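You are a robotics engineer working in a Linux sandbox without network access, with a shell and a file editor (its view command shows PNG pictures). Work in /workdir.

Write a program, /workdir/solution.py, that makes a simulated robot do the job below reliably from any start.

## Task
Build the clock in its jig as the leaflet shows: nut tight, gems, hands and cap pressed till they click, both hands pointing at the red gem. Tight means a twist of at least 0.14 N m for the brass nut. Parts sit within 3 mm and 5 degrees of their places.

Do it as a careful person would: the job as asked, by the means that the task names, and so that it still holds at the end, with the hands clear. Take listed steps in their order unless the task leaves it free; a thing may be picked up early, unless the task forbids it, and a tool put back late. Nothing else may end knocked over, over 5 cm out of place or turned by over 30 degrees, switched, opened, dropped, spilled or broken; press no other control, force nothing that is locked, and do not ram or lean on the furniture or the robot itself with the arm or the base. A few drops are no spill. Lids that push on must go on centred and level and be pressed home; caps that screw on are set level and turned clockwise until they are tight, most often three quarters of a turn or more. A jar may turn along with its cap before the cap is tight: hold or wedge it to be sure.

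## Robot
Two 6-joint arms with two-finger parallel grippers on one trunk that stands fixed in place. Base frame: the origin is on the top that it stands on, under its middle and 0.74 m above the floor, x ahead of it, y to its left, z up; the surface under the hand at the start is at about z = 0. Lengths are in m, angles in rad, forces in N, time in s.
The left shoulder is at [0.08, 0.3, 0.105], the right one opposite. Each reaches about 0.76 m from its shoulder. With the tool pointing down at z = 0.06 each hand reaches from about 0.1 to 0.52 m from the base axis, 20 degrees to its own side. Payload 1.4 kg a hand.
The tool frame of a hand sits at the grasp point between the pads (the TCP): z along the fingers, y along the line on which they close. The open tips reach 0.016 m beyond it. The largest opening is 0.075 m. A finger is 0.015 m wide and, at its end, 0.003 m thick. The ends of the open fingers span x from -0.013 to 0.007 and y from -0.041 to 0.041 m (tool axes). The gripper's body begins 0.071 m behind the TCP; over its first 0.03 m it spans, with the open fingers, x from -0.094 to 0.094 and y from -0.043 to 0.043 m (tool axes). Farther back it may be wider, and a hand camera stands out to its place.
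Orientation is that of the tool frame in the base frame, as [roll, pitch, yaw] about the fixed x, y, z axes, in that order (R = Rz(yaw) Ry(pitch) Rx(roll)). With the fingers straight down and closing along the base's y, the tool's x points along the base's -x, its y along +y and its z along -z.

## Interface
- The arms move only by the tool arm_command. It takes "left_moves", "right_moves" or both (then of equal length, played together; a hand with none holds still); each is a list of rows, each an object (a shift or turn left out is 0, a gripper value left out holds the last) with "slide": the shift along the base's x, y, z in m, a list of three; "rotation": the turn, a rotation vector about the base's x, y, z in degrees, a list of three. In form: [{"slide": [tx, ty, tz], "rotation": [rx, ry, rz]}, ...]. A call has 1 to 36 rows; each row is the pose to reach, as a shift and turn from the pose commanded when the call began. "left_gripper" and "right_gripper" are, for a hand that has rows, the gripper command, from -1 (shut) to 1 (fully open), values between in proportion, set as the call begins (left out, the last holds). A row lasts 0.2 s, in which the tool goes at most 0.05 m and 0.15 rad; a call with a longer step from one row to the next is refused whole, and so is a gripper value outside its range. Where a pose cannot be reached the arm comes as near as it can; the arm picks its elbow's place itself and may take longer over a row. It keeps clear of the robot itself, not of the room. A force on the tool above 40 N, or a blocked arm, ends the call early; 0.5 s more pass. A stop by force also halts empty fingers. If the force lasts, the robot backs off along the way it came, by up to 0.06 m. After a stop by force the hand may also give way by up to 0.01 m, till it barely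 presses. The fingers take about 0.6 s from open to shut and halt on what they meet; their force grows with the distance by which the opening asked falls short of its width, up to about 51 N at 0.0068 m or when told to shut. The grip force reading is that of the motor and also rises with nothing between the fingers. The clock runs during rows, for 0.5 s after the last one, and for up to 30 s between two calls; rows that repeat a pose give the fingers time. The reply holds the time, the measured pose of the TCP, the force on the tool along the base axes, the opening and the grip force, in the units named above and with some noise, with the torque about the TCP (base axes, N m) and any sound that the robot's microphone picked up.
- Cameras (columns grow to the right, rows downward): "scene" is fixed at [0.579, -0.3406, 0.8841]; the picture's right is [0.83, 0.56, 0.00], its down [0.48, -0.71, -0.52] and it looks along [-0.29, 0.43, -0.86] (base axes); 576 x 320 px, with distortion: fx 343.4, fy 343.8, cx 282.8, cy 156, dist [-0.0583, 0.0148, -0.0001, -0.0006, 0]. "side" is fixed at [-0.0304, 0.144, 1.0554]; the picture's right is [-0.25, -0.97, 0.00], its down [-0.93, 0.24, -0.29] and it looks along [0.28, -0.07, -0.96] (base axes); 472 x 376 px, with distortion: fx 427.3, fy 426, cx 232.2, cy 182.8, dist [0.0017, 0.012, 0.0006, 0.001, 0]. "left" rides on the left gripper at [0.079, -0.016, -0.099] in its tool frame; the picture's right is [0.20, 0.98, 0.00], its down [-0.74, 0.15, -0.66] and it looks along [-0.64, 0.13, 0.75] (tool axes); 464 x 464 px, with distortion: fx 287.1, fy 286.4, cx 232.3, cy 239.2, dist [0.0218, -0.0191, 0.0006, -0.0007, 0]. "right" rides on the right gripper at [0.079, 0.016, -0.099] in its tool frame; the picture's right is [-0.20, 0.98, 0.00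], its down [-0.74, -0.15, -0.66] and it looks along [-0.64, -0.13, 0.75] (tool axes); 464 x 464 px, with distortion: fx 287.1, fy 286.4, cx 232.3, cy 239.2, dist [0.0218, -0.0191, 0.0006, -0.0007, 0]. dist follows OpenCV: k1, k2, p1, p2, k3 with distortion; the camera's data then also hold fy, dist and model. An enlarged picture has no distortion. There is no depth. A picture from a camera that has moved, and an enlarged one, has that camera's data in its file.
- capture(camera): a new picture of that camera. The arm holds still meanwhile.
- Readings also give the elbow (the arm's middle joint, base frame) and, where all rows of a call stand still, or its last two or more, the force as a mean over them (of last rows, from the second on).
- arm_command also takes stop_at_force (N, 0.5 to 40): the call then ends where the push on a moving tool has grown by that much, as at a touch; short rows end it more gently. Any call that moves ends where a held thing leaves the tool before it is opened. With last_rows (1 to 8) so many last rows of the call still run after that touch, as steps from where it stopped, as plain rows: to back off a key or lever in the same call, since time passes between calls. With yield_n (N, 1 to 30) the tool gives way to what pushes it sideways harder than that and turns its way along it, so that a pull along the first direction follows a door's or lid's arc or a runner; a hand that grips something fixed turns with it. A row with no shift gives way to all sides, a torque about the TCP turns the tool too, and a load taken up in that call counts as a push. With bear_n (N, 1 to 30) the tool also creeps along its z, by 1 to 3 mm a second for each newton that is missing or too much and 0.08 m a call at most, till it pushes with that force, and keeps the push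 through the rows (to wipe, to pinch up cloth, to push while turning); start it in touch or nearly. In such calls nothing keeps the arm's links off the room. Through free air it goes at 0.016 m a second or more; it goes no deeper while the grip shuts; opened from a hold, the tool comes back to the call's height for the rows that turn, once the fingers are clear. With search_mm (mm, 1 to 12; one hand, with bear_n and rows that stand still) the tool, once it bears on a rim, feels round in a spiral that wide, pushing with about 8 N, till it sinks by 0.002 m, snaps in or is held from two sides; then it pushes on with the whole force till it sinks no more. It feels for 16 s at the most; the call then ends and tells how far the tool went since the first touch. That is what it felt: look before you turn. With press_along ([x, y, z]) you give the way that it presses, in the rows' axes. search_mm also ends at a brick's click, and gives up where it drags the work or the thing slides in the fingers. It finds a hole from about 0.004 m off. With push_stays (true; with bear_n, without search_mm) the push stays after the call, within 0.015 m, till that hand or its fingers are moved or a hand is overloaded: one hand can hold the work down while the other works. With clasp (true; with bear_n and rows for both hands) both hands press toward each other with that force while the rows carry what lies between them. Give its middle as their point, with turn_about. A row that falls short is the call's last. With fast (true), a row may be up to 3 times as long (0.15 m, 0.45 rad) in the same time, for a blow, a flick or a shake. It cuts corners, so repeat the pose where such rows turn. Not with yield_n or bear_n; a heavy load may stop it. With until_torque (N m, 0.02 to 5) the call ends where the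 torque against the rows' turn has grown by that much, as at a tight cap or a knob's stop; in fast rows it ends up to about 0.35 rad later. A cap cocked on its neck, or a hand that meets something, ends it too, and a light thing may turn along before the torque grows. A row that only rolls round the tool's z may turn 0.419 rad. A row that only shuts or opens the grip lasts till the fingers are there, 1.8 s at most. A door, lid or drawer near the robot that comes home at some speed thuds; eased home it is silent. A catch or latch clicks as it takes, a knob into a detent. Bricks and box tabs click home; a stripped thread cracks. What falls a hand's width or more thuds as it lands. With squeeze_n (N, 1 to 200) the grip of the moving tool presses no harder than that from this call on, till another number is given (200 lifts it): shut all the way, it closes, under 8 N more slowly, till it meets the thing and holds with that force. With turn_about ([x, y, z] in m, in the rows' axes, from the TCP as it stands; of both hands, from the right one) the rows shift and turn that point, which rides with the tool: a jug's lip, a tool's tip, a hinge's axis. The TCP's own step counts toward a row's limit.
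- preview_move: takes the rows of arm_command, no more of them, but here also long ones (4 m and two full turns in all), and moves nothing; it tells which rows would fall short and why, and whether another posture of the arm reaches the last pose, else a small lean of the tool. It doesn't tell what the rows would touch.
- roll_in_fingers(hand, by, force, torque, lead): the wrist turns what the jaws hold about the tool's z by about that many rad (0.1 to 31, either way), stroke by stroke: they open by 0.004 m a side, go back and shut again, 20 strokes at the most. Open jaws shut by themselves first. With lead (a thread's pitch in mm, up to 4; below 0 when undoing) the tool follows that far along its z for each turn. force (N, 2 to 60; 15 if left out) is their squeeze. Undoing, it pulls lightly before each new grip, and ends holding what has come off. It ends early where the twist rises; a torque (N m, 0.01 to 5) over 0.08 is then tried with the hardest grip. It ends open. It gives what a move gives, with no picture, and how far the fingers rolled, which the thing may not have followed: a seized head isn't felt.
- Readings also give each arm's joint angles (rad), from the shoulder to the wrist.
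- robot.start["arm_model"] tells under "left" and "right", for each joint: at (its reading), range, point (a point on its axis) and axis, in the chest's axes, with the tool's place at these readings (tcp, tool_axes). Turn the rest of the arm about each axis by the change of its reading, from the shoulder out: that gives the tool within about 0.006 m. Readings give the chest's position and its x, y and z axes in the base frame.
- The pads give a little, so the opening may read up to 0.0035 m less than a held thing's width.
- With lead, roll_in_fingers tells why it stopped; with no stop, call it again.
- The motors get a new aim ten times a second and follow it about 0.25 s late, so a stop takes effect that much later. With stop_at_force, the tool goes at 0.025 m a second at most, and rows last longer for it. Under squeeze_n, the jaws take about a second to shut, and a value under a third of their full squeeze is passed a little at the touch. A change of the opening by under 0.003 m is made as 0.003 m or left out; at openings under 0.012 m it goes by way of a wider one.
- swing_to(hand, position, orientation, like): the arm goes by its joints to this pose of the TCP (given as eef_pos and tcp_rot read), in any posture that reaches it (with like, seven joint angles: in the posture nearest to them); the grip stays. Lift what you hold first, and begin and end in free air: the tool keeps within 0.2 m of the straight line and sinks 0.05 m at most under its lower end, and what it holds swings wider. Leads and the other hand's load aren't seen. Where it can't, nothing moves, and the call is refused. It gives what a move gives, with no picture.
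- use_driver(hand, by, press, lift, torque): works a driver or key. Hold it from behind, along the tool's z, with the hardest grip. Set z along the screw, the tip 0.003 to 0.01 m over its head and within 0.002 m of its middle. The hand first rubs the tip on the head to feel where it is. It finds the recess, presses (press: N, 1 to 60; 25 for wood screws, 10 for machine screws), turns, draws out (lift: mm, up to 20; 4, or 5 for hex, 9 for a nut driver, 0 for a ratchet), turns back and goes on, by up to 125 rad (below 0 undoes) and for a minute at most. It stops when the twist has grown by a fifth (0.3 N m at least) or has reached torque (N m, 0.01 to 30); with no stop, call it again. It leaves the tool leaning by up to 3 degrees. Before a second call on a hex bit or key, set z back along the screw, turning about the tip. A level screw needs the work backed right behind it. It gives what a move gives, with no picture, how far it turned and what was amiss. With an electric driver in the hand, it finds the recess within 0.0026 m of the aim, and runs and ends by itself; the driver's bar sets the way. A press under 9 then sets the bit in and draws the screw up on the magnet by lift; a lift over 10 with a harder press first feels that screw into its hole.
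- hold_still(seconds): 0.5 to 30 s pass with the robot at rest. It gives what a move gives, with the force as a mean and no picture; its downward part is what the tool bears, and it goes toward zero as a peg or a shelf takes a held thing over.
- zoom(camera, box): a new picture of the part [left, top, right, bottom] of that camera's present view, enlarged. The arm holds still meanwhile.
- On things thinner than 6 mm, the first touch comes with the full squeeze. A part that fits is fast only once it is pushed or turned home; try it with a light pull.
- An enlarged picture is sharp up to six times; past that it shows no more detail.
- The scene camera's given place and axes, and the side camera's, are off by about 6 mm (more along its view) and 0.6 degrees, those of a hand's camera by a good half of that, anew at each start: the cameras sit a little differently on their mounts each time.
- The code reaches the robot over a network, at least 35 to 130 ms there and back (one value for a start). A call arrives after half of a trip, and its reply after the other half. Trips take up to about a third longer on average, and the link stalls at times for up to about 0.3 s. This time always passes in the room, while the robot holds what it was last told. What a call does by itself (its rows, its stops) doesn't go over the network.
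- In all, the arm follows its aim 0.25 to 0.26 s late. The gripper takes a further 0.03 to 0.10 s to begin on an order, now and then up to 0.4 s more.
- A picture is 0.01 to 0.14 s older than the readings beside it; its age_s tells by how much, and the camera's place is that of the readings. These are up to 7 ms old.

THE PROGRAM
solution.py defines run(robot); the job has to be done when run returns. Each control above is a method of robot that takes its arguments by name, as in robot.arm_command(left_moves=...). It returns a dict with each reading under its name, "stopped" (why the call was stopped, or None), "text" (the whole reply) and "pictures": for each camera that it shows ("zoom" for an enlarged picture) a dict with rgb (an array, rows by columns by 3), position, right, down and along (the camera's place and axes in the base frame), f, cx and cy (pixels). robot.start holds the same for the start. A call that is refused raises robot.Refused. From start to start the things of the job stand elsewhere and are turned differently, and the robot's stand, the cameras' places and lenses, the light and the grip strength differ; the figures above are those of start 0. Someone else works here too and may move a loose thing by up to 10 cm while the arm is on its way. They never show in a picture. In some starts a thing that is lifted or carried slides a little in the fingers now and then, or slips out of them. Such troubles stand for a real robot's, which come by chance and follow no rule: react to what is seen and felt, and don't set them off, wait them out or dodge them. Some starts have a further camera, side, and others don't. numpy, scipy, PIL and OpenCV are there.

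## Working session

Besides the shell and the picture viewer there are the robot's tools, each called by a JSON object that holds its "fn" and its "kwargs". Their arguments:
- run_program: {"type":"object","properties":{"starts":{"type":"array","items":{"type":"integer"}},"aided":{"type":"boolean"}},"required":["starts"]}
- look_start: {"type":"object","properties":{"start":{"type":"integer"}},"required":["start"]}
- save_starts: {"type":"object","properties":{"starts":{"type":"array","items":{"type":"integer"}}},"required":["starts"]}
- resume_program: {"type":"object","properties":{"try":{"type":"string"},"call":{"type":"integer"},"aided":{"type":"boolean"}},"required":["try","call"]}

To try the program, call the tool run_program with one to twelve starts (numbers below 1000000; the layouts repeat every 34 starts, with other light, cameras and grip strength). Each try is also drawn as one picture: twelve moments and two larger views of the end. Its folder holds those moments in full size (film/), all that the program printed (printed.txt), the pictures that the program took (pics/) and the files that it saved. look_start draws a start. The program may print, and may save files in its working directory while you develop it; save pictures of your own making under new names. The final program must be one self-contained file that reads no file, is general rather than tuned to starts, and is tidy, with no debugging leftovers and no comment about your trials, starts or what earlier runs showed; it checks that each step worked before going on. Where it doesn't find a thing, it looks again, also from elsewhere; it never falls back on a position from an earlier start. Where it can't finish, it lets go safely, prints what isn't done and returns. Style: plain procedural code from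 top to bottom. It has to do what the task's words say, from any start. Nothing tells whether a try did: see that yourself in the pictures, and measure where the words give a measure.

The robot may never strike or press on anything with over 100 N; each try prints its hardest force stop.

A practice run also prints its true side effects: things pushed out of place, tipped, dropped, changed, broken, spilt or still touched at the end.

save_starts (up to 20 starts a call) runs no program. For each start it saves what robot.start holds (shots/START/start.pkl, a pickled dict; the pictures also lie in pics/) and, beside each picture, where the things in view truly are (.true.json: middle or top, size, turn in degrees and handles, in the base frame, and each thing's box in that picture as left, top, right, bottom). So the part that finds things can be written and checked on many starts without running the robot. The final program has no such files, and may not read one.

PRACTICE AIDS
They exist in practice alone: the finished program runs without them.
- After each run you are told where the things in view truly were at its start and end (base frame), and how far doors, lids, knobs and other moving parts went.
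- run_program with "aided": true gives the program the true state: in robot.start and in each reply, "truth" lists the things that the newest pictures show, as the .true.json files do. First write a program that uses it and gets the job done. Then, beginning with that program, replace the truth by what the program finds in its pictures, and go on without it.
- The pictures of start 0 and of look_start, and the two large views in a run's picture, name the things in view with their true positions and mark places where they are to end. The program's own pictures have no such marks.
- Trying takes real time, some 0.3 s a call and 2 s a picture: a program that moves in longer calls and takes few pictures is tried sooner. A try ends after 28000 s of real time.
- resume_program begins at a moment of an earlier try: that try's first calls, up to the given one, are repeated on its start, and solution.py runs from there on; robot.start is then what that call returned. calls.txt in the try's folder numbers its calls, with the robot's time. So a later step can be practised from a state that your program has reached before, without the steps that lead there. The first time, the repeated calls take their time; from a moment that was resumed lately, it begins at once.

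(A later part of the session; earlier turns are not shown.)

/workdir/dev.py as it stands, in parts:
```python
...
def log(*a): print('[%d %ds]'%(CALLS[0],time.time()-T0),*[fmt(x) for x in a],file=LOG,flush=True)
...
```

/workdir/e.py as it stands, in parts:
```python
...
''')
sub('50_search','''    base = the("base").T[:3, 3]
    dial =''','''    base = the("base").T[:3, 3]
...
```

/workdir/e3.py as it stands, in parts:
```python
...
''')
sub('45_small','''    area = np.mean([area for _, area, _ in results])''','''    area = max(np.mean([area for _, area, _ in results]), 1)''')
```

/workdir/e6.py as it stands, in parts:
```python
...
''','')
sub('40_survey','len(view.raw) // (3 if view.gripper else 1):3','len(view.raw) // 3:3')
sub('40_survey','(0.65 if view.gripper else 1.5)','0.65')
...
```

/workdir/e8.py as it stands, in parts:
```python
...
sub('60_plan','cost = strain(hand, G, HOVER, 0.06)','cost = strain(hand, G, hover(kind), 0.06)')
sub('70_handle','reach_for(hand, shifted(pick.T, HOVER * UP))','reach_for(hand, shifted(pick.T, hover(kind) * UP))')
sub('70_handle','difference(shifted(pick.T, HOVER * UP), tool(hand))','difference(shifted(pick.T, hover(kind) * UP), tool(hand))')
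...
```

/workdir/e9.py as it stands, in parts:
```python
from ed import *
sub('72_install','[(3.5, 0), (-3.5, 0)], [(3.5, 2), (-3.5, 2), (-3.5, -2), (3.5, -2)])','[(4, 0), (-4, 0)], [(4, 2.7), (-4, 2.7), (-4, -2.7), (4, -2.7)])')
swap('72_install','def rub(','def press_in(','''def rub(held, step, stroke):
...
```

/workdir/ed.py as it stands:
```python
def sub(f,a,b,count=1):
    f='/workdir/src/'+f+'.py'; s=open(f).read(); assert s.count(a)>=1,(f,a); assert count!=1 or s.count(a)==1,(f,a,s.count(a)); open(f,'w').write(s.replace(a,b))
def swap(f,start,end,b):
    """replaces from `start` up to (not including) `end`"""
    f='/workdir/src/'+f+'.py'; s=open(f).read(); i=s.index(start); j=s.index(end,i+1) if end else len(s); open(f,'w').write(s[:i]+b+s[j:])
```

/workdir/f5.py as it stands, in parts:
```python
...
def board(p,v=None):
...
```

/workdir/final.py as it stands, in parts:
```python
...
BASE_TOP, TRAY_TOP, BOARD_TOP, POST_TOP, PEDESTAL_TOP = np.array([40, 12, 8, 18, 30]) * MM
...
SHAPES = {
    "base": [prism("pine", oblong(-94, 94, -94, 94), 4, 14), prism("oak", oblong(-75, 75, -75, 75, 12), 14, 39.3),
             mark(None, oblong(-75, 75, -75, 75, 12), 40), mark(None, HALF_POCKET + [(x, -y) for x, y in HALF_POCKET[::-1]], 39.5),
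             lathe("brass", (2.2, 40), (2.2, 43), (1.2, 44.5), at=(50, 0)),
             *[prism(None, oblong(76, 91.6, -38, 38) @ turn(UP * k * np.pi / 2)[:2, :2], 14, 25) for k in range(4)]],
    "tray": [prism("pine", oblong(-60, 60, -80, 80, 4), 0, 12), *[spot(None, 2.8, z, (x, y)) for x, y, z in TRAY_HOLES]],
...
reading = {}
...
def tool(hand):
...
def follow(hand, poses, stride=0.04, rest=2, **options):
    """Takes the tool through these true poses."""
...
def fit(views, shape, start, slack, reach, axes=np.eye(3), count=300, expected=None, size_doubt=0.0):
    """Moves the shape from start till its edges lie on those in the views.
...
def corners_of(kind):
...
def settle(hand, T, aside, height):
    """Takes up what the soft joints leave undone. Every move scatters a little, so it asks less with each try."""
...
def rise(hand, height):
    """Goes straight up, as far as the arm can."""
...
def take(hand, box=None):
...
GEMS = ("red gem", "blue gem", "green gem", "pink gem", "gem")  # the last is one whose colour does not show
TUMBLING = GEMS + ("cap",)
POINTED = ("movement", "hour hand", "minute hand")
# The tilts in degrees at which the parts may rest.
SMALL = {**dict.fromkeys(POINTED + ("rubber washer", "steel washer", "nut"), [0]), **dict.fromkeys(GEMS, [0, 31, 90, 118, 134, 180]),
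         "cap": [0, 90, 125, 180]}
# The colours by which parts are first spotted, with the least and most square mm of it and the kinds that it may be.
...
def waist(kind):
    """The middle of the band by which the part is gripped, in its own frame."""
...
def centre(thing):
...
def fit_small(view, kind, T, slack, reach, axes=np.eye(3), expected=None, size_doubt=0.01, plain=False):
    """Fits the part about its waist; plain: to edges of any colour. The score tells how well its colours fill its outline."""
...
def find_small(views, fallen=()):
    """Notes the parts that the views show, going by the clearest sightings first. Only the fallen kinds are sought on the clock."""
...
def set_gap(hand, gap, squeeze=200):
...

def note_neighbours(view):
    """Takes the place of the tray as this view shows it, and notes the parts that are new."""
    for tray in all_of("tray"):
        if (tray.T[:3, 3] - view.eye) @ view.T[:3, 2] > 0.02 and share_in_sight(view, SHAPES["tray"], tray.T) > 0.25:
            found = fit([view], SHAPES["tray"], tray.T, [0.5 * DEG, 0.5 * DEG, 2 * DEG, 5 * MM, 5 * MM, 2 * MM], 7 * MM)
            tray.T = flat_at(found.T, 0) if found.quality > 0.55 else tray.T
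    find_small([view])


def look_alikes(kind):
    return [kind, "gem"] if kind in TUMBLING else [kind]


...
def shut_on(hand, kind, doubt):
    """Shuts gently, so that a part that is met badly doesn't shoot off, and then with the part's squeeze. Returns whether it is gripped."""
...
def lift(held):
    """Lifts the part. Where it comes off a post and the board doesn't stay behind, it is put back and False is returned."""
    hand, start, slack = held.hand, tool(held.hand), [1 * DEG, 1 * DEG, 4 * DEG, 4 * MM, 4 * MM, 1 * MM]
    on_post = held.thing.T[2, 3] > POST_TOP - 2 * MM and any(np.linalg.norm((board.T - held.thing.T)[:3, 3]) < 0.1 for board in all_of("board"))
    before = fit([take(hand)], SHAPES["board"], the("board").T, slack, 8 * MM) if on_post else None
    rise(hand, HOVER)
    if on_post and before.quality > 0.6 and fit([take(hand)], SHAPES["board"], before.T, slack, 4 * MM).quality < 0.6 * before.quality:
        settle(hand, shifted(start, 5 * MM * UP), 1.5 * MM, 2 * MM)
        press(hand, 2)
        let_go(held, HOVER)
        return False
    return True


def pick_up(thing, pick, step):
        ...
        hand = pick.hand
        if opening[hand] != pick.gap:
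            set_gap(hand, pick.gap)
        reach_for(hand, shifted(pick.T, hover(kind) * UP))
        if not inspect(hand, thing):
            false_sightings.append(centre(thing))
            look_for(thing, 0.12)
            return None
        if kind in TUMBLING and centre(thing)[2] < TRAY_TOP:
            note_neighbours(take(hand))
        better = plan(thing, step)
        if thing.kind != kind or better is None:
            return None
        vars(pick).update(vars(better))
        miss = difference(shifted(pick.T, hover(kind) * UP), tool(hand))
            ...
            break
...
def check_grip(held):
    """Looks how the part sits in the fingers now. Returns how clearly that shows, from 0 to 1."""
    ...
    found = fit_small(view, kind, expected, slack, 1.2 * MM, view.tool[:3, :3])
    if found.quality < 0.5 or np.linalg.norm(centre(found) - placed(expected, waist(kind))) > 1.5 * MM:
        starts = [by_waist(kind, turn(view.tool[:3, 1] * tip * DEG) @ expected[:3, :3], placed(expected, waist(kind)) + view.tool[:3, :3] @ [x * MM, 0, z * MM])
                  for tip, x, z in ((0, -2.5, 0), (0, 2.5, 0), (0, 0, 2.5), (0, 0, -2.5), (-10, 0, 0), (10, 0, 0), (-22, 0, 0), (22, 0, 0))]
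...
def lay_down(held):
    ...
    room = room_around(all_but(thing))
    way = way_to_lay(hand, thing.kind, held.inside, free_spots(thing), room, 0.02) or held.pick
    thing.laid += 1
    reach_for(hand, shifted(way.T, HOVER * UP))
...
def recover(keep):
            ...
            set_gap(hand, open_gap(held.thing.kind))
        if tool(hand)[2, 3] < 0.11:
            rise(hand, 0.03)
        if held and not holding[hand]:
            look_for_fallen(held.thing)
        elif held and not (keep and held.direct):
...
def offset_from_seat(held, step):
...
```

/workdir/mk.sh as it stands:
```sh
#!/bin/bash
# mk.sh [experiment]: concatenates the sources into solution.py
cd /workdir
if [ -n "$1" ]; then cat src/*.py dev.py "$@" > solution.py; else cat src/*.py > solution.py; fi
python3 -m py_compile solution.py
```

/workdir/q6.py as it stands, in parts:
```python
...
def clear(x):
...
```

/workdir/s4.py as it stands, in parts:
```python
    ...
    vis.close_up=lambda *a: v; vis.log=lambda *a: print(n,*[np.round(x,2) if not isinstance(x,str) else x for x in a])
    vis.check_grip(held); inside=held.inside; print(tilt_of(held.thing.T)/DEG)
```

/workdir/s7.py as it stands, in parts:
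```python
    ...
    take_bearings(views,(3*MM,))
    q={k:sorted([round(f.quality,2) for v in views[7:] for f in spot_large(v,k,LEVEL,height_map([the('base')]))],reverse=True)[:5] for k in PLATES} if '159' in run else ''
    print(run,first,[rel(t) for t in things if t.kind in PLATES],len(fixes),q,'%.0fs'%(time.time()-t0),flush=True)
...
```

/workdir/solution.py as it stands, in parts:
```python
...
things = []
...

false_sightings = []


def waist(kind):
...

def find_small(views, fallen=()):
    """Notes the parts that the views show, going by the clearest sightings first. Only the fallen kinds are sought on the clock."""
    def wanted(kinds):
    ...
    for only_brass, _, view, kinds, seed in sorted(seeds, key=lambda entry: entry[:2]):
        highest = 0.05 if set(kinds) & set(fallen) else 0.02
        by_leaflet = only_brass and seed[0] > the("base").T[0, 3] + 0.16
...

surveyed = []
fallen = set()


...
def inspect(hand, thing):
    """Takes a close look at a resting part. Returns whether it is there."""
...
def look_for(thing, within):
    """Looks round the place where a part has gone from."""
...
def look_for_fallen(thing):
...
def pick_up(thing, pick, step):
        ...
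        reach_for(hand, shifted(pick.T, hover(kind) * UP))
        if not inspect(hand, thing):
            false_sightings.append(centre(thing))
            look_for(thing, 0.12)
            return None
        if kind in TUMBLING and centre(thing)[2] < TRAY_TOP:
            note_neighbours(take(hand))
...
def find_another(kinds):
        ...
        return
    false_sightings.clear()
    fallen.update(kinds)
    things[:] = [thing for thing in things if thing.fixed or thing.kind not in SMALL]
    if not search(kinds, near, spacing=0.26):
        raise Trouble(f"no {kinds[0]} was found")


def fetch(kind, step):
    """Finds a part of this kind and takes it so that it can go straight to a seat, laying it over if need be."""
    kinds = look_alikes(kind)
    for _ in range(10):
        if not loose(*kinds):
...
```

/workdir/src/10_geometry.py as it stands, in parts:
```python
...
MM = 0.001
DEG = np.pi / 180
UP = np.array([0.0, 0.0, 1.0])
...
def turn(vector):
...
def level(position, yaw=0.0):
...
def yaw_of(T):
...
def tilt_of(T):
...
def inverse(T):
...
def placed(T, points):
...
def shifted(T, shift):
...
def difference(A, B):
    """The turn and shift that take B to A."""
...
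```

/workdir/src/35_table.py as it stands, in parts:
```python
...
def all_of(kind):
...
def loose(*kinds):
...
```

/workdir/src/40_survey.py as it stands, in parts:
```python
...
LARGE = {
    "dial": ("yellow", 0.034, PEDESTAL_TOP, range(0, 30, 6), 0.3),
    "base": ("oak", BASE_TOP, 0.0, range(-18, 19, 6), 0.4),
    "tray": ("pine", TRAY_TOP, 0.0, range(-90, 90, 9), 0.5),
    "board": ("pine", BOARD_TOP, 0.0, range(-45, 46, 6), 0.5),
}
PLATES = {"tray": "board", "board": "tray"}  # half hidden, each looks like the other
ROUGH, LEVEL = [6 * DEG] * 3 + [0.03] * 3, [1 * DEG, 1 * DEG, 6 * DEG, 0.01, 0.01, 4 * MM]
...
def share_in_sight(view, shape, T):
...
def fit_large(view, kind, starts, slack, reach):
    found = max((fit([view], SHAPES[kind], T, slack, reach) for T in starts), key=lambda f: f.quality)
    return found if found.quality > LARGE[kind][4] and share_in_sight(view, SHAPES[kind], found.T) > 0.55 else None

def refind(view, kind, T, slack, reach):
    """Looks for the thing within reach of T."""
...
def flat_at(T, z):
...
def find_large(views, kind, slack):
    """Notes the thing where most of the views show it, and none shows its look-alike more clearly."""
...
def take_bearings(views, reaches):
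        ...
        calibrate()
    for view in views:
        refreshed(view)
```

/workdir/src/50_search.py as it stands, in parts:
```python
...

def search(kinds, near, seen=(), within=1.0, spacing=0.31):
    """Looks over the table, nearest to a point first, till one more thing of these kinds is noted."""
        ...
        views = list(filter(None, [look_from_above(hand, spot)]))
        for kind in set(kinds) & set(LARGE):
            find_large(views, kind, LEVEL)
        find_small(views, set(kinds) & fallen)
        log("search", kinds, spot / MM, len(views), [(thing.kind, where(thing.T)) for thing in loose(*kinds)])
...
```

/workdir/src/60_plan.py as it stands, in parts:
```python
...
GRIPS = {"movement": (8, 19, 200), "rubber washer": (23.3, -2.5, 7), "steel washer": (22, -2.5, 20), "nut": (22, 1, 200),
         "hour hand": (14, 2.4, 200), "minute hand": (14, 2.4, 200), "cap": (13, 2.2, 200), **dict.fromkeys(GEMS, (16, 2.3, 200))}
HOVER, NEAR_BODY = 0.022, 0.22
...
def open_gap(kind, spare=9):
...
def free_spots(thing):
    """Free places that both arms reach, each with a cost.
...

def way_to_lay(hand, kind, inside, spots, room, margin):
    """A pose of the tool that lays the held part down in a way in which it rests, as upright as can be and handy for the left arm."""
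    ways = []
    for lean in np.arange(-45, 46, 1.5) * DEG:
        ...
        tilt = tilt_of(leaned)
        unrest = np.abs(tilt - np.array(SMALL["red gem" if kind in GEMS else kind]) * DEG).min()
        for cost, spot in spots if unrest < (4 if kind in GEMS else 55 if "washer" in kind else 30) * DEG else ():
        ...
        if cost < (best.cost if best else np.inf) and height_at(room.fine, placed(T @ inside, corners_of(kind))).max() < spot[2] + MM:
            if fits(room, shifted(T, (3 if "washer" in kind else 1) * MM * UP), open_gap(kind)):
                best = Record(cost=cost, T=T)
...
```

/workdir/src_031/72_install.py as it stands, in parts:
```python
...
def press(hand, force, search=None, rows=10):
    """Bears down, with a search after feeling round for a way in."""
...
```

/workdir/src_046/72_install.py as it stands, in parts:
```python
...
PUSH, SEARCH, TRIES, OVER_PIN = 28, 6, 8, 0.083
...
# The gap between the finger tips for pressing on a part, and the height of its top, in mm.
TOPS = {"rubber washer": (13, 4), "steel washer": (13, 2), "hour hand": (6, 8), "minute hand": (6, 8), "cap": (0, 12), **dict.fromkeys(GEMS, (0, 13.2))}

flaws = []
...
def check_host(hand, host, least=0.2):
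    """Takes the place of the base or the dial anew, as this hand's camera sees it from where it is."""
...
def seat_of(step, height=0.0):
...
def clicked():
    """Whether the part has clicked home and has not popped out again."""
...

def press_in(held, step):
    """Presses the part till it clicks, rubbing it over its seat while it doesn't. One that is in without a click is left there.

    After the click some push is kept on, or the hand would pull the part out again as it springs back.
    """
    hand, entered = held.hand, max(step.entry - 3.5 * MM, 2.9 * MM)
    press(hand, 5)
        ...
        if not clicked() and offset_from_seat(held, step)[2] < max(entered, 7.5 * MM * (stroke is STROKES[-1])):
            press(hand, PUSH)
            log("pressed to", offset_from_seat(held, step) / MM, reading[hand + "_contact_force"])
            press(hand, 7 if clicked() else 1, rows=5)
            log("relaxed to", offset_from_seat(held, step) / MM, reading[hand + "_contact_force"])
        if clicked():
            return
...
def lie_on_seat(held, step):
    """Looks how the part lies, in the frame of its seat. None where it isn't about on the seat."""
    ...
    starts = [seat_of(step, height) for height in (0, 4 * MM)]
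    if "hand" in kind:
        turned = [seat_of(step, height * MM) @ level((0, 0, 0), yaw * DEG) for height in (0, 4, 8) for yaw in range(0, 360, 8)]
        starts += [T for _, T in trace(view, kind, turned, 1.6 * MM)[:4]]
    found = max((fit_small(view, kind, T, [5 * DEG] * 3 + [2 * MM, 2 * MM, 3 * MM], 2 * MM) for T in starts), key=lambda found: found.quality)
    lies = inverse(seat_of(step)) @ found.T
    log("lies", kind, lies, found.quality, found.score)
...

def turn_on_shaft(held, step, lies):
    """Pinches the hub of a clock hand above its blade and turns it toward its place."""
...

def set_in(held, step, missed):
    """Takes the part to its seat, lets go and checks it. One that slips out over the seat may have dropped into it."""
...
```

```bash
cd /workdir; python3 - <<'E'
from ed import *
sub('40_survey','''    found = max((fit([view], SHAPES[kind], T, slack, reach) for T in starts), key=lambda f: f.quality)
''','''    """The best fit, or None. It counts for less the higher over its footing, or the lower, it would have to lie."""
    found = max((fit([view], SHAPES[kind], T, slack, reach) for T in starts), key=lambda f: f.quality)
    found.quality -= 0.02 * ((found.T[2, 3] - LARGE[kind][2]) / slack[5]) ** 2
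''')
E
sed -i "s/ if '159' in run else ''/ if 0 else ''/" s7.py
R=($(ls -d runs/04[1256]_start* | xargs -n1 basename)); n=${#R[@]}; (timeout 570 python3 s7.py ${R[@]:0:$((n/2))} > v/o1.txt &  timeout 570 python3 s7.py ${R[@]:$((n/2))} > v/o2.txt; wait); cat v/o1.txt v/o2.txt | sed -e "s/['\[]//g" -e 's/\]//g' -e 's/_start/:/'
```

```text
041:57 T(-41,-236,0) T(-45,-237,0), B(128,-244,2) 21  19s
041:74 T(-39,-230,-3) T(-44,-229,-4), B(115,-253,-1) 22  19s
041:82 T(-39,-239,-3) T(-46,-237,-0), B(109,-267,2) 21  18s
041:87 T(-43,-234,0) T(-43,-235,0), B(120,-248,0) 26  25s
042:101 T(-47,-235,-1) T(-48,-236,-1), B(131,-241,-1) 23  19s
042:58 T(-37,-238,-6) T(-40,-240,-6), B(122,-268,-3) 23  19s
042:59 T(-47,-235,-2) T(-49,-235,-1), B(108,-266,2) 23  18s
042:60 T(-48,-235,-1) T(-48,-235,-1), B(112,-242,4) 26  18s
042:61 T(-41,-231,0) T(-43,-236,1), B(153,-284,24) 23  18s
042:62  T(-52,-235,1), B(118,-251,-0) 22  17s
042:63 T(-32,-217,1) T(-35,-216,1), B(118,-306,5) 24  17s
042:64 T(-45,-235,-0) T(-47,-236,-0), B(121,-254,2) 23  21s
042:65 T(-48,-239,-2) T(-53,-235,-2), B(109,-276,-3) 16  16s
042:66 T(-25,-251,-7) T(-32,-250,-8), B(116,-228,-3) 25  19s
042:77 T(-56,-236,-3) T(-57,-234,-3), B(99,-309,6) 22  21s
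042:83  T(-49,-233,-1), B(122,-277,3) 19  18s
045:136 T(-36,-230,0) T(-42,-236,1), B(121,-249,1) 22  18s
045:137 T(-48,-230,-1) T(-45,-235,-0), B(123,-235,2) 26  23s
045:138 T(-42,-237,-0) T(-44,-236,0), B(119,-250,0) 24  21s
045:139 T(-44,-236,-0) T(-45,-236,-0), B(121,-281,-3) 22  20s
045:140 T(-52,-237,0) T(-48,-236,-1), B(115,-252,-1) 23  22s
045:141  T(-44,-236,0), B(123,-267,1) 20  17s
045:143 T(-41,-236,1) T(-42,-237,1), B(121,-250,1) 26  23s
045:144 T(-43,-236,-0) T(-45,-235,-0), B(95,-246,-5) 22  21s
045:146  T(-48,-235,-1), B(116,-252,-1) 25  17s
045:147 T(-35,-236,3) T(-37,-236,3), B(119,-249,0) 25  22s
045:148  T(-37,-237,2), B(129,-246,3) 23  18s
045:149 T(-47,-244,-1) T(-50,-236,-1), B(113,-254,-1) 22  17s
046:150  T(-46,-236,-0), B(109,-266,2) 21  16s
046:151 T(-43,-235,0) T(-47,-235,-1), B(123,-278,3) 23  19s
046:152 T(-45,-235,-1) T(-51,-234,-1), B(111,-253,-1) 20  18s
046:153 T(-39,-237,1) T(-42,-236,1), B(122,-248,1) 22  19s
046:154  T(-36,-236,2), B(100,-224,5) 23  15s
046:155 T(-43,-233,-0) T(-43,-236,0), B(120,-249,0) 26  18s
046:156 T(-121,-225,5) T(-130,-224,4), B(129,-253,-1) 23  18s
046:157 T(-42,-236,1) T(-43,-237,1), B(120,-249,1) 25  19s
046:158 T(-48,-233,1) T(-48,-231,1), B(124,-236,-1) 20  20s
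046:159 T(-38,-239,-1) B(128,-245,2) 15  18s
046:160 T(-37,-240,-6) T(-39,-241,-6), B(122,-268,-3) 22  21s
046:161 T(-50,-234,-2) T(-50,-235,-1), B(107,-265,2) 25  19s
```

```bash
cd /workdir; python3 - <<'E'
from ed import *
# plates
sub('50_search','''def search(kinds, near,''','''def check_plates(view, fresh=None):
    """Takes the places of the tray and the board anew, for they slide. What lies on them moves along, but for a part just seen."""
    for plate in loose(*PLATES):
        shape = SHAPES[plate.kind]
        if (plate.T[:3, 3] - view.eye) @ view.T[:3, 2] < 0.02 or share_in_sight(view, shape, plate.T) < 0.25:
            continue
        found = fit([view], shape, plate.T, [0.5 * DEG, 0.5 * DEG, 2 * DEG, 5 * MM, 5 * MM, 2 * MM], 7 * MM)
        pushed = refind(view, plate.kind, plate.T, LEVEL, 0.03)
        found = pushed if pushed and pushed.quality > found.quality + 0.15 else found
        log("plate", plate.kind, found is pushed, found.quality, dm(difference(found.T, plate.T)))
        if found.quality > 0.55:
            back, size = inverse(plate.T), corners_of(plate.kind).max(0)
            for thing in loose(*SMALL) + [plate]:
                if thing is not fresh and np.all(np.abs(placed(back, centre(thing)))[:2] < size[:2]):
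                    thing.T = flat_at(found.T, 0) @ back @ thing.T


def search(kinds, near,''')
sub('50_search','''        for kind in set(kinds) & set(LARGE):
            find_large(views, kind, LEVEL)
''','''        for view in views:
            check_plates(view)
        for kind in set(kinds) & set(LARGE):
            find_large(views, kind, LEVEL)
''')
swap('70_handle','def note_neighbours(view):','def look_alikes','')
sub('70_handle','''        if kind in TUMBLING and centre(thing)[2] < TRAY_TOP:
            note_neighbours(take(hand))
            log("things", len(things))
''','''        if thing.T[2, 3] < TRAY_TOP - MM and kind != "movement":
            view = take(hand)
            check_plates(view, thing)
            find_small([view])
            log("things", len(things))
''')
sub('70_handle','''        if tool(hand)[2, 3] < 0.11:
            rise(hand, 0.03)
        if held and''','''        if tool(hand)[2, 3] < 0.11:
            rise(hand, 0.03)
            check_plates(take(hand))
        if held and''')
# laying
sub('60_plan','''def way_to_lay(hand, kind, inside, spots, room, margin):
    """A pose of the tool that lays the held part down in a way in which it rests, as upright as can be and handy for the left arm."""
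''','''def way_to_lay(hand, kind, inside, spots, room, margin, fall=0.0):
    """A pose of the tool that lays the held part down in a way in which it rests, as upright as can be and handy for the left arm.

    fall: how far the part may have to drop where the finger tips meet the floor first.
    """
''')
sub('60_plan','''shifted(T, (3 if "washer" in kind else 1) * MM * UP)''','''shifted(T, (fall + (3 if "washer" in kind else 1) * MM) * UP)''')
sub('60_plan','''np.array(SMALL["red gem" if kind in GEMS else kind]) * DEG''','''np.array(SMALL[kind] if kind in TUMBLING else [0, 180]) * DEG''')
sub('70_handle','''    way = way_to_lay(hand, thing.kind, held.inside, free_spots(thing), room, 0.02) or held.pick
''','''    ways = (way_to_lay(hand, thing.kind, held.inside, free_spots(thing), room, 0.02, fall * MM) for fall in (0, 3, 7))
    way = next(filter(None, ways), held.pick)
''')
sub('45_small','''SMALL = {**dict.fromkeys(POINTED + ("rubber washer", "steel washer", "nut"), [0]), **dict.fromkeys(GEMS, [0, 31, 90, 118, 134, 180]),
         "cap": [0, 90, 125, 180]}''','''SMALL = {**dict.fromkeys(POINTED + ("rubber washer", "steel washer"), [0]), **dict.fromkeys(GEMS, [0, 31, 90, 118, 134, 180]),
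         "nut": [0, 90], "cap": [0, 90, 125, 180]}''')
# rings
sub('72_install','''    check_grip(held)
    log("ring at", offset_from_seat(held, step) / MM, tilt_of(held.thing.T) / DEG)
    if np.hypot(''','''    clearness = check_grip(held)
    log("ring at", offset_from_seat(held, step) / MM, tilt_of(held.thing.T) / DEG)
    if clearness < 0.5 or np.hypot(''')
E
grep -n "lay_down\|way_to_lay\|note_neigh" src/*.py | cut -c1-140; sed -n 1,60p src/10_geometry.py | grep -n "class\|def " ; grep -n "SMALL\[" src/*.py | cut -c1-170
```

```text
src/60_plan.py:118:def way_to_lay(hand, kind, inside, spots, room, margin, fall=0.0):
src/60_plan.py:188:            laying = way_to_lay(pick.hand, thing.kind, pick.inside, spots, room, 0.06)
src/70_handle.py:204:def lay_down(held):
src/70_handle.py:208:    ways = (way_to_lay(hand, thing.kind, held.inside, free_spots(thing), room, 0.02, fall * MM) for fall in (0, 3, 7))
src/70_handle.py:257:            lay_down(held)
src/70_handle.py:274:            lay_down(held)
src/90_job.py:51:                    lay_down(holding[hand])
21:class Trouble(Exception):
27:def unit(v):
31:def wrap(angle):
35:def pose(rotation=None, position=(0, 0, 0)):
43:def turn(vector):
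47:def turn_of(rotation):
51:def turn_onto(a, b):
57:def level(position, yaw=0.0):
src/45_small.py:59:    turns = [turn(UP * yaw * DEG) @ turn([0, tilt * DEG, 0]) for tilt in SMALL[kind]
src/60_plan.py:127:        unrest = np.abs(tilt - np.array(SMALL[kind] if kind in TUMBLING else [0, 180]) * DEG).min()
```

```bash
cd /workdir; python3 - <<'E'
from ed import *
sub('50_search','''def check_plates(view, fresh=None):''','''def lies_on(plate, thing):
    return np.all(np.abs(placed(inverse(plate.T), centre(thing))[:2]) < corners_of(plate.kind).max(0)[:2])


def check_plates(view, fresh=None):''')
sub('50_search','''            back, size = inverse(plate.T), corners_of(plate.kind).max(0)
            for thing in loose(*SMALL) + [plate]:
                if thing is not fresh and np.all(np.abs(placed(back, centre(thing)))[:2] < size[:2]):
                    thing.T = flat_at(found.T, 0) @ back @ thing.T
''','''            change = flat_at(found.T, 0) @ inverse(plate.T)
            for thing in [thing for thing in loose(*SMALL) if thing is not fresh and lies_on(plate, thing)] + [plate]:
                thing.T = change @ thing.T
''')
sub('70_handle','''if thing.T[2, 3] < TRAY_TOP - MM and kind != "movement":''','''if centre(thing)[2] < POST_TOP and not any(lies_on(tray, thing) for tray in all_of("tray")):''')
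sub('70_handle','''any(np.linalg.norm((board.T - held.thing.T)[:3, 3]) < 0.1 for board in all_of("board"))''','''any(lies_on(board, held.thing) for board in all_of("board"))''')
sub('60_plan','''"hour hand": (14, 2.4, 200), "minute hand": (14, 2.4, 200), "cap": (13, 2.2, 200)''','''"hour hand": (14, 3, 200), "minute hand": (14, 2.8, 200), "cap": (13, 2.6, 200)''')
# in-hand fit of a clock hand: also other turns
sub('70_handle','''    if found.quality < 0.5 or np.linalg.norm(centre(found) - placed(expected, waist(kind))) > 1.5 * MM:
''','''    if "hand" in kind:
        turned = [fit_small(view, kind, found.T @ level((0, 0, 0), yaw * DEG), slack, 1.2 * MM, view.tool[:3, :3]) for yaw in (-9, -4.5, 4.5, 9)]
        found = max([found] + turned, key=lambda found: found.quality)
    if found.quality < 0.5 or np.linalg.norm(centre(found) - placed(expected, waist(kind))) > 1.5 * MM:
''')
sub('72_install','''def press_in(held, step):
    """Presses the part till it clicks, rubbing it over its seat while it doesn't. One that is in without a click is left there.

    After the click some push is kept on, or the hand would pull the part out again as it springs back.
    """
''','''def push_home(held, step):
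    """After the click some push is kept on, or the hand would pull the part out again as it springs back."""
    press(held.hand, PUSH)
    log("pressed to", offset_from_seat(held, step) / MM, reading[held.hand + "_contact_force"])
    press(held.hand, 7 if clicked() else 1, rows=5)
    log("relaxed to", offset_from_seat(held, step) / MM, reading[held.hand + "_contact_force"])


def press_in(held, step):
    """Presses the part till it clicks, rubbing it over its seat while it doesn't. One that is in without a click is left there."""
''')
sub('72_install','''            press(hand, PUSH)
            log("pressed to", offset_from_seat(held, step) / MM, reading[hand + "_contact_force"])
            press(hand, 7 if clicked() else 1, rows=5)
            log("relaxed to", offset_from_seat(held, step) / MM, reading[hand + "_contact_force"])
''','''            push_home(held, step)
''')
swap('72_install','def turn_on_shaft','def set_in','''def take_on_shaft(held, step, lies):
    """Pinches a clock hand that lies loose on its shaft, high on its hub so that the tips stay clear of what is under it."""
    hand, kind = held.hand, held.thing.kind
    turned = level((0, 0, 0), np.clip(yaw_of(lies), -0.6, 0.6))
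    grip = seat_of(step, (1.3 - held.pick.higher) * MM) @ turned @ inverse(held.pick.inside)
    set_gap(hand, open_gap(kind))
    settle(hand, shifted(grip, 0.012 * UP), 1.5 * MM, 3 * MM)
    settle(hand, grip, 1 * MM, 0.8 * MM)
    log("on shaft", dm(difference(tool(hand), grip)))
    held.inside = inverse(tool(hand)) @ seat_of(step) @ level((0, 0, 0), yaw_of(lies))
    return shut_on(hand, kind, 0.0)


def aim(held, step):
    """Turns the pinched clock hand on its shaft. Returns whether its blade is seen to point at the red gem."""
    for looks in range(4):
        check_host(held.hand, step.host)
        clearness = check_grip(held)
        off = yaw_of(inverse(seat_of(step)) @ held.thing.T)
        log("aim", off / DEG, offset_from_seat(held, step) / MM)
        if abs(off) < (1.5 + 0.5 * looks) * DEG:
            return clearness > 0.45
        about = seat_of(step) @ level((0, 0, 0), -np.clip(off, -0.9, 0.9)) @ inverse(seat_of(step))
        follow(held.hand, [about @ tool(held.hand)], 0.004)
    return False


def points_at_twelve(held, step):
    """A clock hand that has not clicked yet is taken again, aimed and pressed. After the click it no longer turns."""
    hand, kind = held.hand, held.thing.kind
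    for tries in range(5):
        set_gap(hand, 0.05)
        lies = lie_on_seat(held, step)
        if clicked() or tries == 4:
            break
        there = take_on_shaft(held, step, np.eye(4) if lies is None else lies)
        if there and aim(held, step):
            push_home(held, step)
        set_gap(hand, open_gap(kind))
        rise(hand, 0.03)
        if not there and lies is None:
            break
    if clicked() and lies is not None and abs(yaw_of(lies)) > 5 * DEG:
        flaws.append(f"aiming the {kind} at the red gem")
    return clicked()


''')
sub('72_install','''"hour hand": (6, 8), "minute hand": (6, 8), ''','')
E
sed -n '/^def lie_on_seat/,/^def lies_home/p' src/72_install.py
```

```text
def lie_on_seat(held, step):
    """Looks how the part lies, in the frame of its seat. None where it isn't about on the seat."""
    hand, kind = held.hand, held.thing.kind
    check_host(hand, step.host)
    view = close_up(hand, seat_of(step)[:3, 3], span_of(kind)[1] + 0.02)
    starts = [seat_of(step, height) for height in (0, 4 * MM)]
    if "hand" in kind:
        turned = [seat_of(step, height * MM) @ level((0, 0, 0), yaw * DEG) for height in (0, 4, 8) for yaw in range(0, 360, 8)]
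        starts += [T for _, T in trace(view, kind, turned, 1.6 * MM)[:4]]
    found = max((fit_small(view, kind, T, [5 * DEG] * 3 + [2 * MM, 2 * MM, 3 * MM], 2 * MM) for T in starts), key=lambda found: found.quality)
    lies = inverse(seat_of(step)) @ found.T
    log("lies", kind, lies, found.quality, found.score)
    return lies if found.quality > 0.45 and np.hypot(*lies[:2, 3]) < 4 * MM else None


def lies_home(held, step):
```

```bash
cd /workdir; python3 - <<'E'
from ed import *
sub('72_install','''    found = max((fit_small(view, kind, T, [5 * DEG] * 3 + [2 * MM, 2 * MM, 3 * MM], 2 * MM) for T in starts), key=lambda found: found.quality)
''','''    fits = [fit_small(view, kind, T, [5 * DEG] * 3 + [2 * MM, 2 * MM, 3 * MM], 2 * MM) for T in starts]
    found = max(fits, key=lambda found: found.quality - 30 * np.linalg.norm((found.T - seat_of(step))[:2, 3]))
''')
sub('45_small','''SMALL = {**dict.fromkeys(POINTED + ("rubber washer", "steel washer"), [0]), **dict.fromkeys(GEMS, [0, 31, 90, 118, 134, 180]),
         "nut": [0, 90], "cap": [0, 90, 125, 180]}''','''SMALL = {**dict.fromkeys(POINTED + ("rubber washer", "steel washer", "nut"), [0]), **dict.fromkeys(GEMS, [0, 31, 90, 118, 134, 180]),
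         "cap": [0, 90, 125, 180]}''')
sub('45_small','''false_sightings = []
''','''false_sightings = []
fallen = set()
''')
sub('50_search','''surveyed = []
fallen = set()
''','''surveyed = []
''')
sub('45_small','''    turns = [turn(UP * yaw * DEG) @ turn([0, tilt * DEG, 0]) for tilt in SMALL[kind]
''','''    on_its_rim = [90] if kind in fallen & {"nut", "rubber washer"} else []
    turns = [turn(UP * yaw * DEG) @ turn([0, tilt * DEG, 0]) for tilt in SMALL[kind] + on_its_rim
''')
sub('45_small','def find_small(views, fallen=()):','def find_small(views, on_clock=()):')
sub('45_small','Only the fallen kinds are sought on the clock.','Only the given kinds are sought on the clock.')
sub('45_small','set(kinds) & set(fallen) else','set(kinds) & set(on_clock) else')
sub('10_geometry','class Trouble(Exception):','''class Missing(Exception):
    """A part is nowhere to be seen."""


class Trouble(Exception):''')
swap('70_handle','    false_sightings.clear()\n    fallen.update(kinds)','def fetch','''    fallen.update(kinds)
    for _ in range(2):
        false_sightings.clear()
        things[:] = [thing for thing in things if thing.fixed or thing.kind not in SMALL]
        if search(kinds, near, spacing=0.26):
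            return
    raise Missing(f"no {kinds[0]} was found")


''')
sub('70_handle','''    if not inspect(hand, thing):
        look_for(thing, 0.12)


def find_another''','''    if not inspect(hand, thing):
        look_for_fallen(thing)


def find_another''')
E
sed -n 15,28p src/10_geometry.py; grep -n "fallen" src/*.py | cut -c1-130
cat > exp2.py <<'E'
JOB=[k for k in JOB if 'gem' not in k]
LIMIT=2400
ONCE=set()
plain_onto,plain_down,plain_pick=come_onto,come_down,pick_up
def come_onto(held,step):
    if held.thing.kind=='rubber washer' and 'r' not in ONCE:
        ONCE.add('r'); held.inside=shifted(held.inside,np.array([-4.7*MM,0,0])); log('INJECT aim')
    plain_onto(held,step)
NOW=['']
def pick_up(thing,pick,step):
    NOW[0]=thing.kind; return plain_pick(thing,pick,step)
def come_down(hand,T):
    deeper='hand' in NOW[0] and T[2,3]>0.028
    return plain_down(hand,shifted(T,-3*MM*UP*deeper))
E
./mk.sh exp2.py; python3 lint.py solution.py | tail -5
```

```text
MM = 0.001
DEG = np.pi / 180
UP = np.array([0.0, 0.0, 1.0])
HANDS = ("left", "right")


class Missing(Exception):
    """A part is nowhere to be seen."""


class Trouble(Exception):
    """A step did not work."""


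src/45_small.py:17:fallen = set()
src/45_small.py:60:    on_its_rim = [90] if kind in fallen & {"nut", "rubber washer"} else []
src/50_search.py:65:        find_small(views, set(kinds) & fallen)
src/70_handle.py:69:def look_for_fallen(thing):
src/70_handle.py:70:    fallen.update(look_alikes(thing.kind))
src/70_handle.py:222:        look_for_fallen(thing)
src/70_handle.py:230:    fallen.update(kinds)
src/70_handle.py:277:            look_for_fallen(held.thing)
src/72_install.py:330:        look_for_fallen(thing)
undefined BLOB in resume
unused globals ['LIMIT', '_', 'go_on']
```

```bash
cd /workdir; python3 - <<'E'
from ed import *
sub('70_handle','''    if not inspect(hand, thing):
        look_for_fallen(thing)


def find_another''','''    if not inspect(hand, thing):
        look_for(thing, 0.12)


def find_another''')
E
./mk.sh exp2.py
```

```text
(no output)
```

{"fn": "run_program", "kwargs": {"starts": [152,154,158,159], "aided": true}}

```text
start 152: the program ran to its end; ended at 1242 s after 557 calls; force stops 0; side effects: none; picture: runs/048_start152/film.png
truly, at the start (base frame, m): clock movement middle [0.178, 0.168, 0.027], turned 27.0 degrees; rubber washer middle [0.422, 0.015, 0.02], turned -90.0 degrees; clock dial middle [0.34, 0.478, 0.032], turned -116.0 degrees; steel washer middle [0.422, -0.035, 0.019], turned -90.0 degrees; brass nut middle [0.422, -0.085, 0.022], turned -90.0 degrees; hour hand middle [0.482, 0.002, 0.022], turned 180.0 degrees; minute hand middle [0.482, -0.108, 0.022], turned -180.0 degrees; centre cap middle [0.385, -0.213, 0.006], turned -88.0 degrees; green gem middle [0.292, -0.035, 0.017], turned -90.0 degrees; pink gem middle [0.332, -0.075, 0.017], turned -90.0 degrees; blue gem middle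 [0.227, 0.073, 0.008], turned 82.0 degrees; green gem middle [0.186, -0.149, 0.008], turned 107.0 degrees; pink gem middle [0.243, -0.2, 0.008], turned -24.0 degrees; blue gem middle [0.332, -0.035, 0.017], turned -90.0 degrees; green gem middle [0.087, -0.004, 0.009], turned 113.0 degrees; pink gem middle [0.239, 0.057, 0.008], turned 171.0 degrees
truly, at the end (base frame, m): clock movement middle [0.331, 0.18, 0.047], turned -91.0 degrees; rubber washer middle [0.338, 0.18, 0.038], turned 134.0 degrees; clock dial middle [0.338, 0.18, 0.042], turned -91.0 degrees; steel washer middle [0.337, 0.18, 0.045], turned 115.0 degrees; brass nut middle [0.337, 0.18, 0.05], turned -109.0 degrees; hour hand middle [0.355, 0.179, 0.058], turned -92.0 degrees; minute hand middle [0.365, 0.179, 0.066], turned -91.0 degrees; centre cap middle [0.337, 0.18, 0.076], turned 176.0 degrees; green gem middle [0.295, -0.035, 0.017], turned -90.0 degrees; pink gem middle [0.335, -0.076, 0.017], turned -90.0 degrees; blue gem middle [0.227, 0.073, 0.008], turned 82.0 degrees; green gem middle [0.186, -0.149, 0.008], turned 107.0 degrees; pink gem middle [0.243, -0.2, 0.008], turned -24.0 degrees; blue gem middle [0.335, -0.035, 0.017], turned -90.0 degrees; green gem middle [0.087, -0.004, 0.009], turned 113.0 degrees; pink gem middle [0.239, 0.057, 0.008], turned 171.0 degrees
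rubber washer: the rubber washer does not go over the shaft
cap: stopped in row 7 (right hand): the held thing left the tool; the commanded pose is now the measured one
The clock is built.

start 154: the program ran to its end; ended at 993 s after 496 calls; force stops 0; side effects: none; picture: runs/048_start154/film.png
truly, at the start (base frame, m): clock movement middle [0.146, 0.101, 0.027], turned 38.0 degrees; rubber washer middle [0.391, -0.015, 0.02], turned -88.0 degrees; clock dial middle [0.343, 0.417, 0.032], turned -57.0 degrees; steel washer middle [0.393, -0.065, 0.019], turned -88.0 degrees; brass nut middle [0.396, -0.115, 0.022], turned -88.0 degrees; hour hand middle [0.452, -0.025, 0.022], turned -178.0 degrees; minute hand middle [0.457, -0.135, 0.022], turned -178.0 degrees; centre cap middle [0.398, -0.165, 0.024], turned -88.0 degrees; green gem middle [0.11, -0.002, 0.008], turned -48.0 degrees; pink gem middle [0.332, -0.125, 0.017], turned -90.0 degrees; blue gem middle [0.196, -0.012, 0.008], turned 53.0 degrees; green gem middle [0.126, -0.122, 0.008], turned -82.0 degrees; pink gem middle [0.161, -0.162, 0.009], turned 128.0 degrees; blue gem middle [0.332, -0.085, 0.017], turned -90.0 degrees; green gem middle [0.14, -0.055, 0.009], turned -171.0 degrees; pink gem middle [0.315, -0.009, 0.009], turned -67.0 degrees
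truly, at the end (base frame, m): clock movement middle [0.331, 0.13, 0.047], turned -90.0 degrees; rubber washer middle [0.337, 0.13, 0.038], turned -33.0 degrees; clock dial middle [0.337, 0.13, 0.042], turned -91.0 degrees; steel washer middle [0.336, 0.129, 0.045], turned 16.0 degrees; brass nut middle [0.337, 0.13, 0.05], turned -102.0 degrees; hour hand middle [0.354, 0.129, 0.058], turned -92.0 degrees; minute hand middle [0.364, 0.13, 0.066], turned -90.0 degrees; centre cap middle [0.337, 0.13, 0.076], turned -44.0 degrees; green gem middle [0.11, -0.002, 0.008], turned -48.0 degrees; pink gem middle [0.333, -0.131, 0.017], turned -90.0 degrees; blue gem middle [0.196, -0.012, 0.008], turned 53.0 degrees; green gem middle [0.126, -0.122, 0.008], turned -82.0 degrees; pink gem middle [0.161, -0.162, 0.009], turned 128.0 degrees; blue gem middle [0.332, -0.091, 0.017], turned -90.0 degrees; green gem middle [0.14, -0.055, 0.009], turned -171.0 degrees; pink gem middle [0.315, -0.009, 0.009], turned -67.0 degrees
rubber washer: the rubber washer does not go over the shaft
The clock is built.

start 158: the program ran to its end; ended at 1084 s after 554 calls; force stops 0; side effects: none; picture: runs/048_start158/film.png
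truly, at the start (base frame, m): clock movement middle [0.127, 0.166, 0.027], turned 132.0 degrees; rubber washer middle [0.43, 0.03, 0.02], turned -91.0 degrees; clock dial middle [0.402, 0.462, 0.032], turned -102.0 degrees; steel washer middle [0.429, -0.02, 0.019], turned -91.0 degrees; brass nut middle [0.428, -0.07, 0.022], turned -91.0 degrees; hour hand middle [0.489, 0.016, 0.022], turned 179.0 degrees; minute hand middle [0.487, -0.094, 0.022], turned 179.0 degrees; centre cap middle [0.449, -0.135, 0.014], turned -76.0 degrees; green gem middle [0.289, -0.031, 0.017], turned -89.0 degrees; pink gem middle [0.378, -0.075, 0.008], turned 116.0 degrees; blue gem middle [0.17, 0.098, 0.008], turned 94.0 degrees; green gem middle [0.168, -0.161, 0.008], turned 130.0 degrees; pink gem middle [0.272, -0.195, 0.009], turned -148.0 degrees; blue gem middle [0.329, -0.03, 0.017], turned -89.0 degrees; green gem middle [0.119, 0.015, 0.009], turned -23.0 degrees; pink gem middle [0.191, -0.022, 0.009], turned 138.0 degrees
truly, at the end (base frame, m): clock movement middle [0.331, 0.179, 0.047], turned -91.0 degrees; rubber washer middle [0.337, 0.179, 0.038], turned -27.0 degrees; clock dial middle [0.337, 0.179, 0.042], turned -89.0 degrees; steel washer middle [0.337, 0.179, 0.045], turned 168.0 degrees; brass nut middle [0.337, 0.179, 0.05], turned -87.0 degrees; hour hand middle [0.354, 0.18, 0.058], turned -88.0 degrees; minute hand middle [0.364, 0.18, 0.066], turned -89.0 degrees; centre cap middle [0.337, 0.179, 0.076], turned 80.0 degrees; green gem middle [0.289, -0.031, 0.017], turned -89.0 degrees; pink gem middle [0.378, -0.075, 0.008], turned 116.0 degrees; blue gem middle [0.17, 0.098, 0.008], turned 94.0 degrees; green gem middle [0.168, -0.161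, 0.008], turned 130.0 degrees; pink gem middle [0.272, -0.195, 0.009], turned -148.0 degrees; blue gem middle [0.329, -0.03, 0.017], turned -89.0 degrees; green gem middle [0.119, 0.015, 0.009], turned -23.0 degrees; pink gem middle [0.191, -0.022, 0.009], turned 138.0 degrees
rubber washer: the rubber washer does not go over the shaft
rubber washer: the rubber washer is not home
The clock is built.

start 159: the program ran to its end; ended at 1635 s after 553 calls; force stops 0; side effects: none; picture: runs/048_start159/film.png
truly, at the start (base frame, m): clock movement middle [0.14, 0.49, 0.027], turned -80.0 degrees; rubber washer middle [0.428, 0.071, 0.02], turned -88.0 degrees; clock dial middle [0.417, 0.528, 0.032], turned -100.0 degrees; steel washer middle [0.43, 0.021, 0.019], turned -88.0 degrees; brass nut middle [0.431, -0.029, 0.022], turned -88.0 degrees; hour hand middle [0.489, 0.06, 0.022], turned -178.0 degrees; minute hand middle [0.492, -0.05, 0.022], turned -178.0 degrees; centre cap middle [0.439, -0.117, 0.014], turned 69.0 degrees; green gem middle [0.292, 0.015, 0.017], turned -90.0 degrees; pink gem middle [0.332, -0.025, 0.017], turned -90.0 degrees; blue gem middle [0.073, 0.059, 0.008], turned -103.0 degrees; green gem middle [0.197, -0.145, 0.008], turned 138.0 degrees; pink gem middle [0.252, -0.065, 0.017], turned -90.0 degrees; blue gem middle [0.38, 0.034, 0.008], turned -26.0 degrees; green gem middle [0.136, -0.063, 0.009], turned 33.0 degrees; pink gem middle [0.187, 0.087, 0.009], turned 169.0 degrees
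truly, at the end (base frame, m): clock movement middle [0.332, 0.231, 0.047], turned -90.0 degrees; rubber washer middle [0.318, 0.235, 0.038], turned 146.0 degrees; clock dial middle [0.417, 0.528, 0.032], turned -100.0 degrees; steel washer middle [0.43, 0.02, 0.019], turned -88.0 degrees; brass nut middle [0.432, -0.03, 0.022], turned -88.0 degrees; hour hand middle [0.489, 0.059, 0.022], turned -178.0 degrees; minute hand middle [0.493, -0.051, 0.022], turned -178.0 degrees; centre cap middle [0.439, -0.118, 0.014], turned 69.0 degrees; green gem middle [0.292, 0.015, 0.017], turned -90.0 degrees; pink gem middle [0.332, -0.025, 0.017], turned -90.0 degrees; blue gem middle [0.073, 0.059, 0.008], turned -103.0 degrees; green gem middle [0.197, -0.145, 0.008], turned 138.0 degrees; pink gem middle [0.252, -0.065, 0.017], turned -90.0 degrees; blue gem middle [0.38, 0.034, 0.008], turned -26.0 degrees; green gem middle [0.136, -0.063, 0.009], turned 33.0 degrees; pink gem middle [0.187, 0.087, 0.009], turned 169.0 degrees
rubber washer: the rubber washer is not home
Stopped: no rubber washer was found.
Not done: rubber washer, dial, steel washer, nut, hour hand, minute hand, cap
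```

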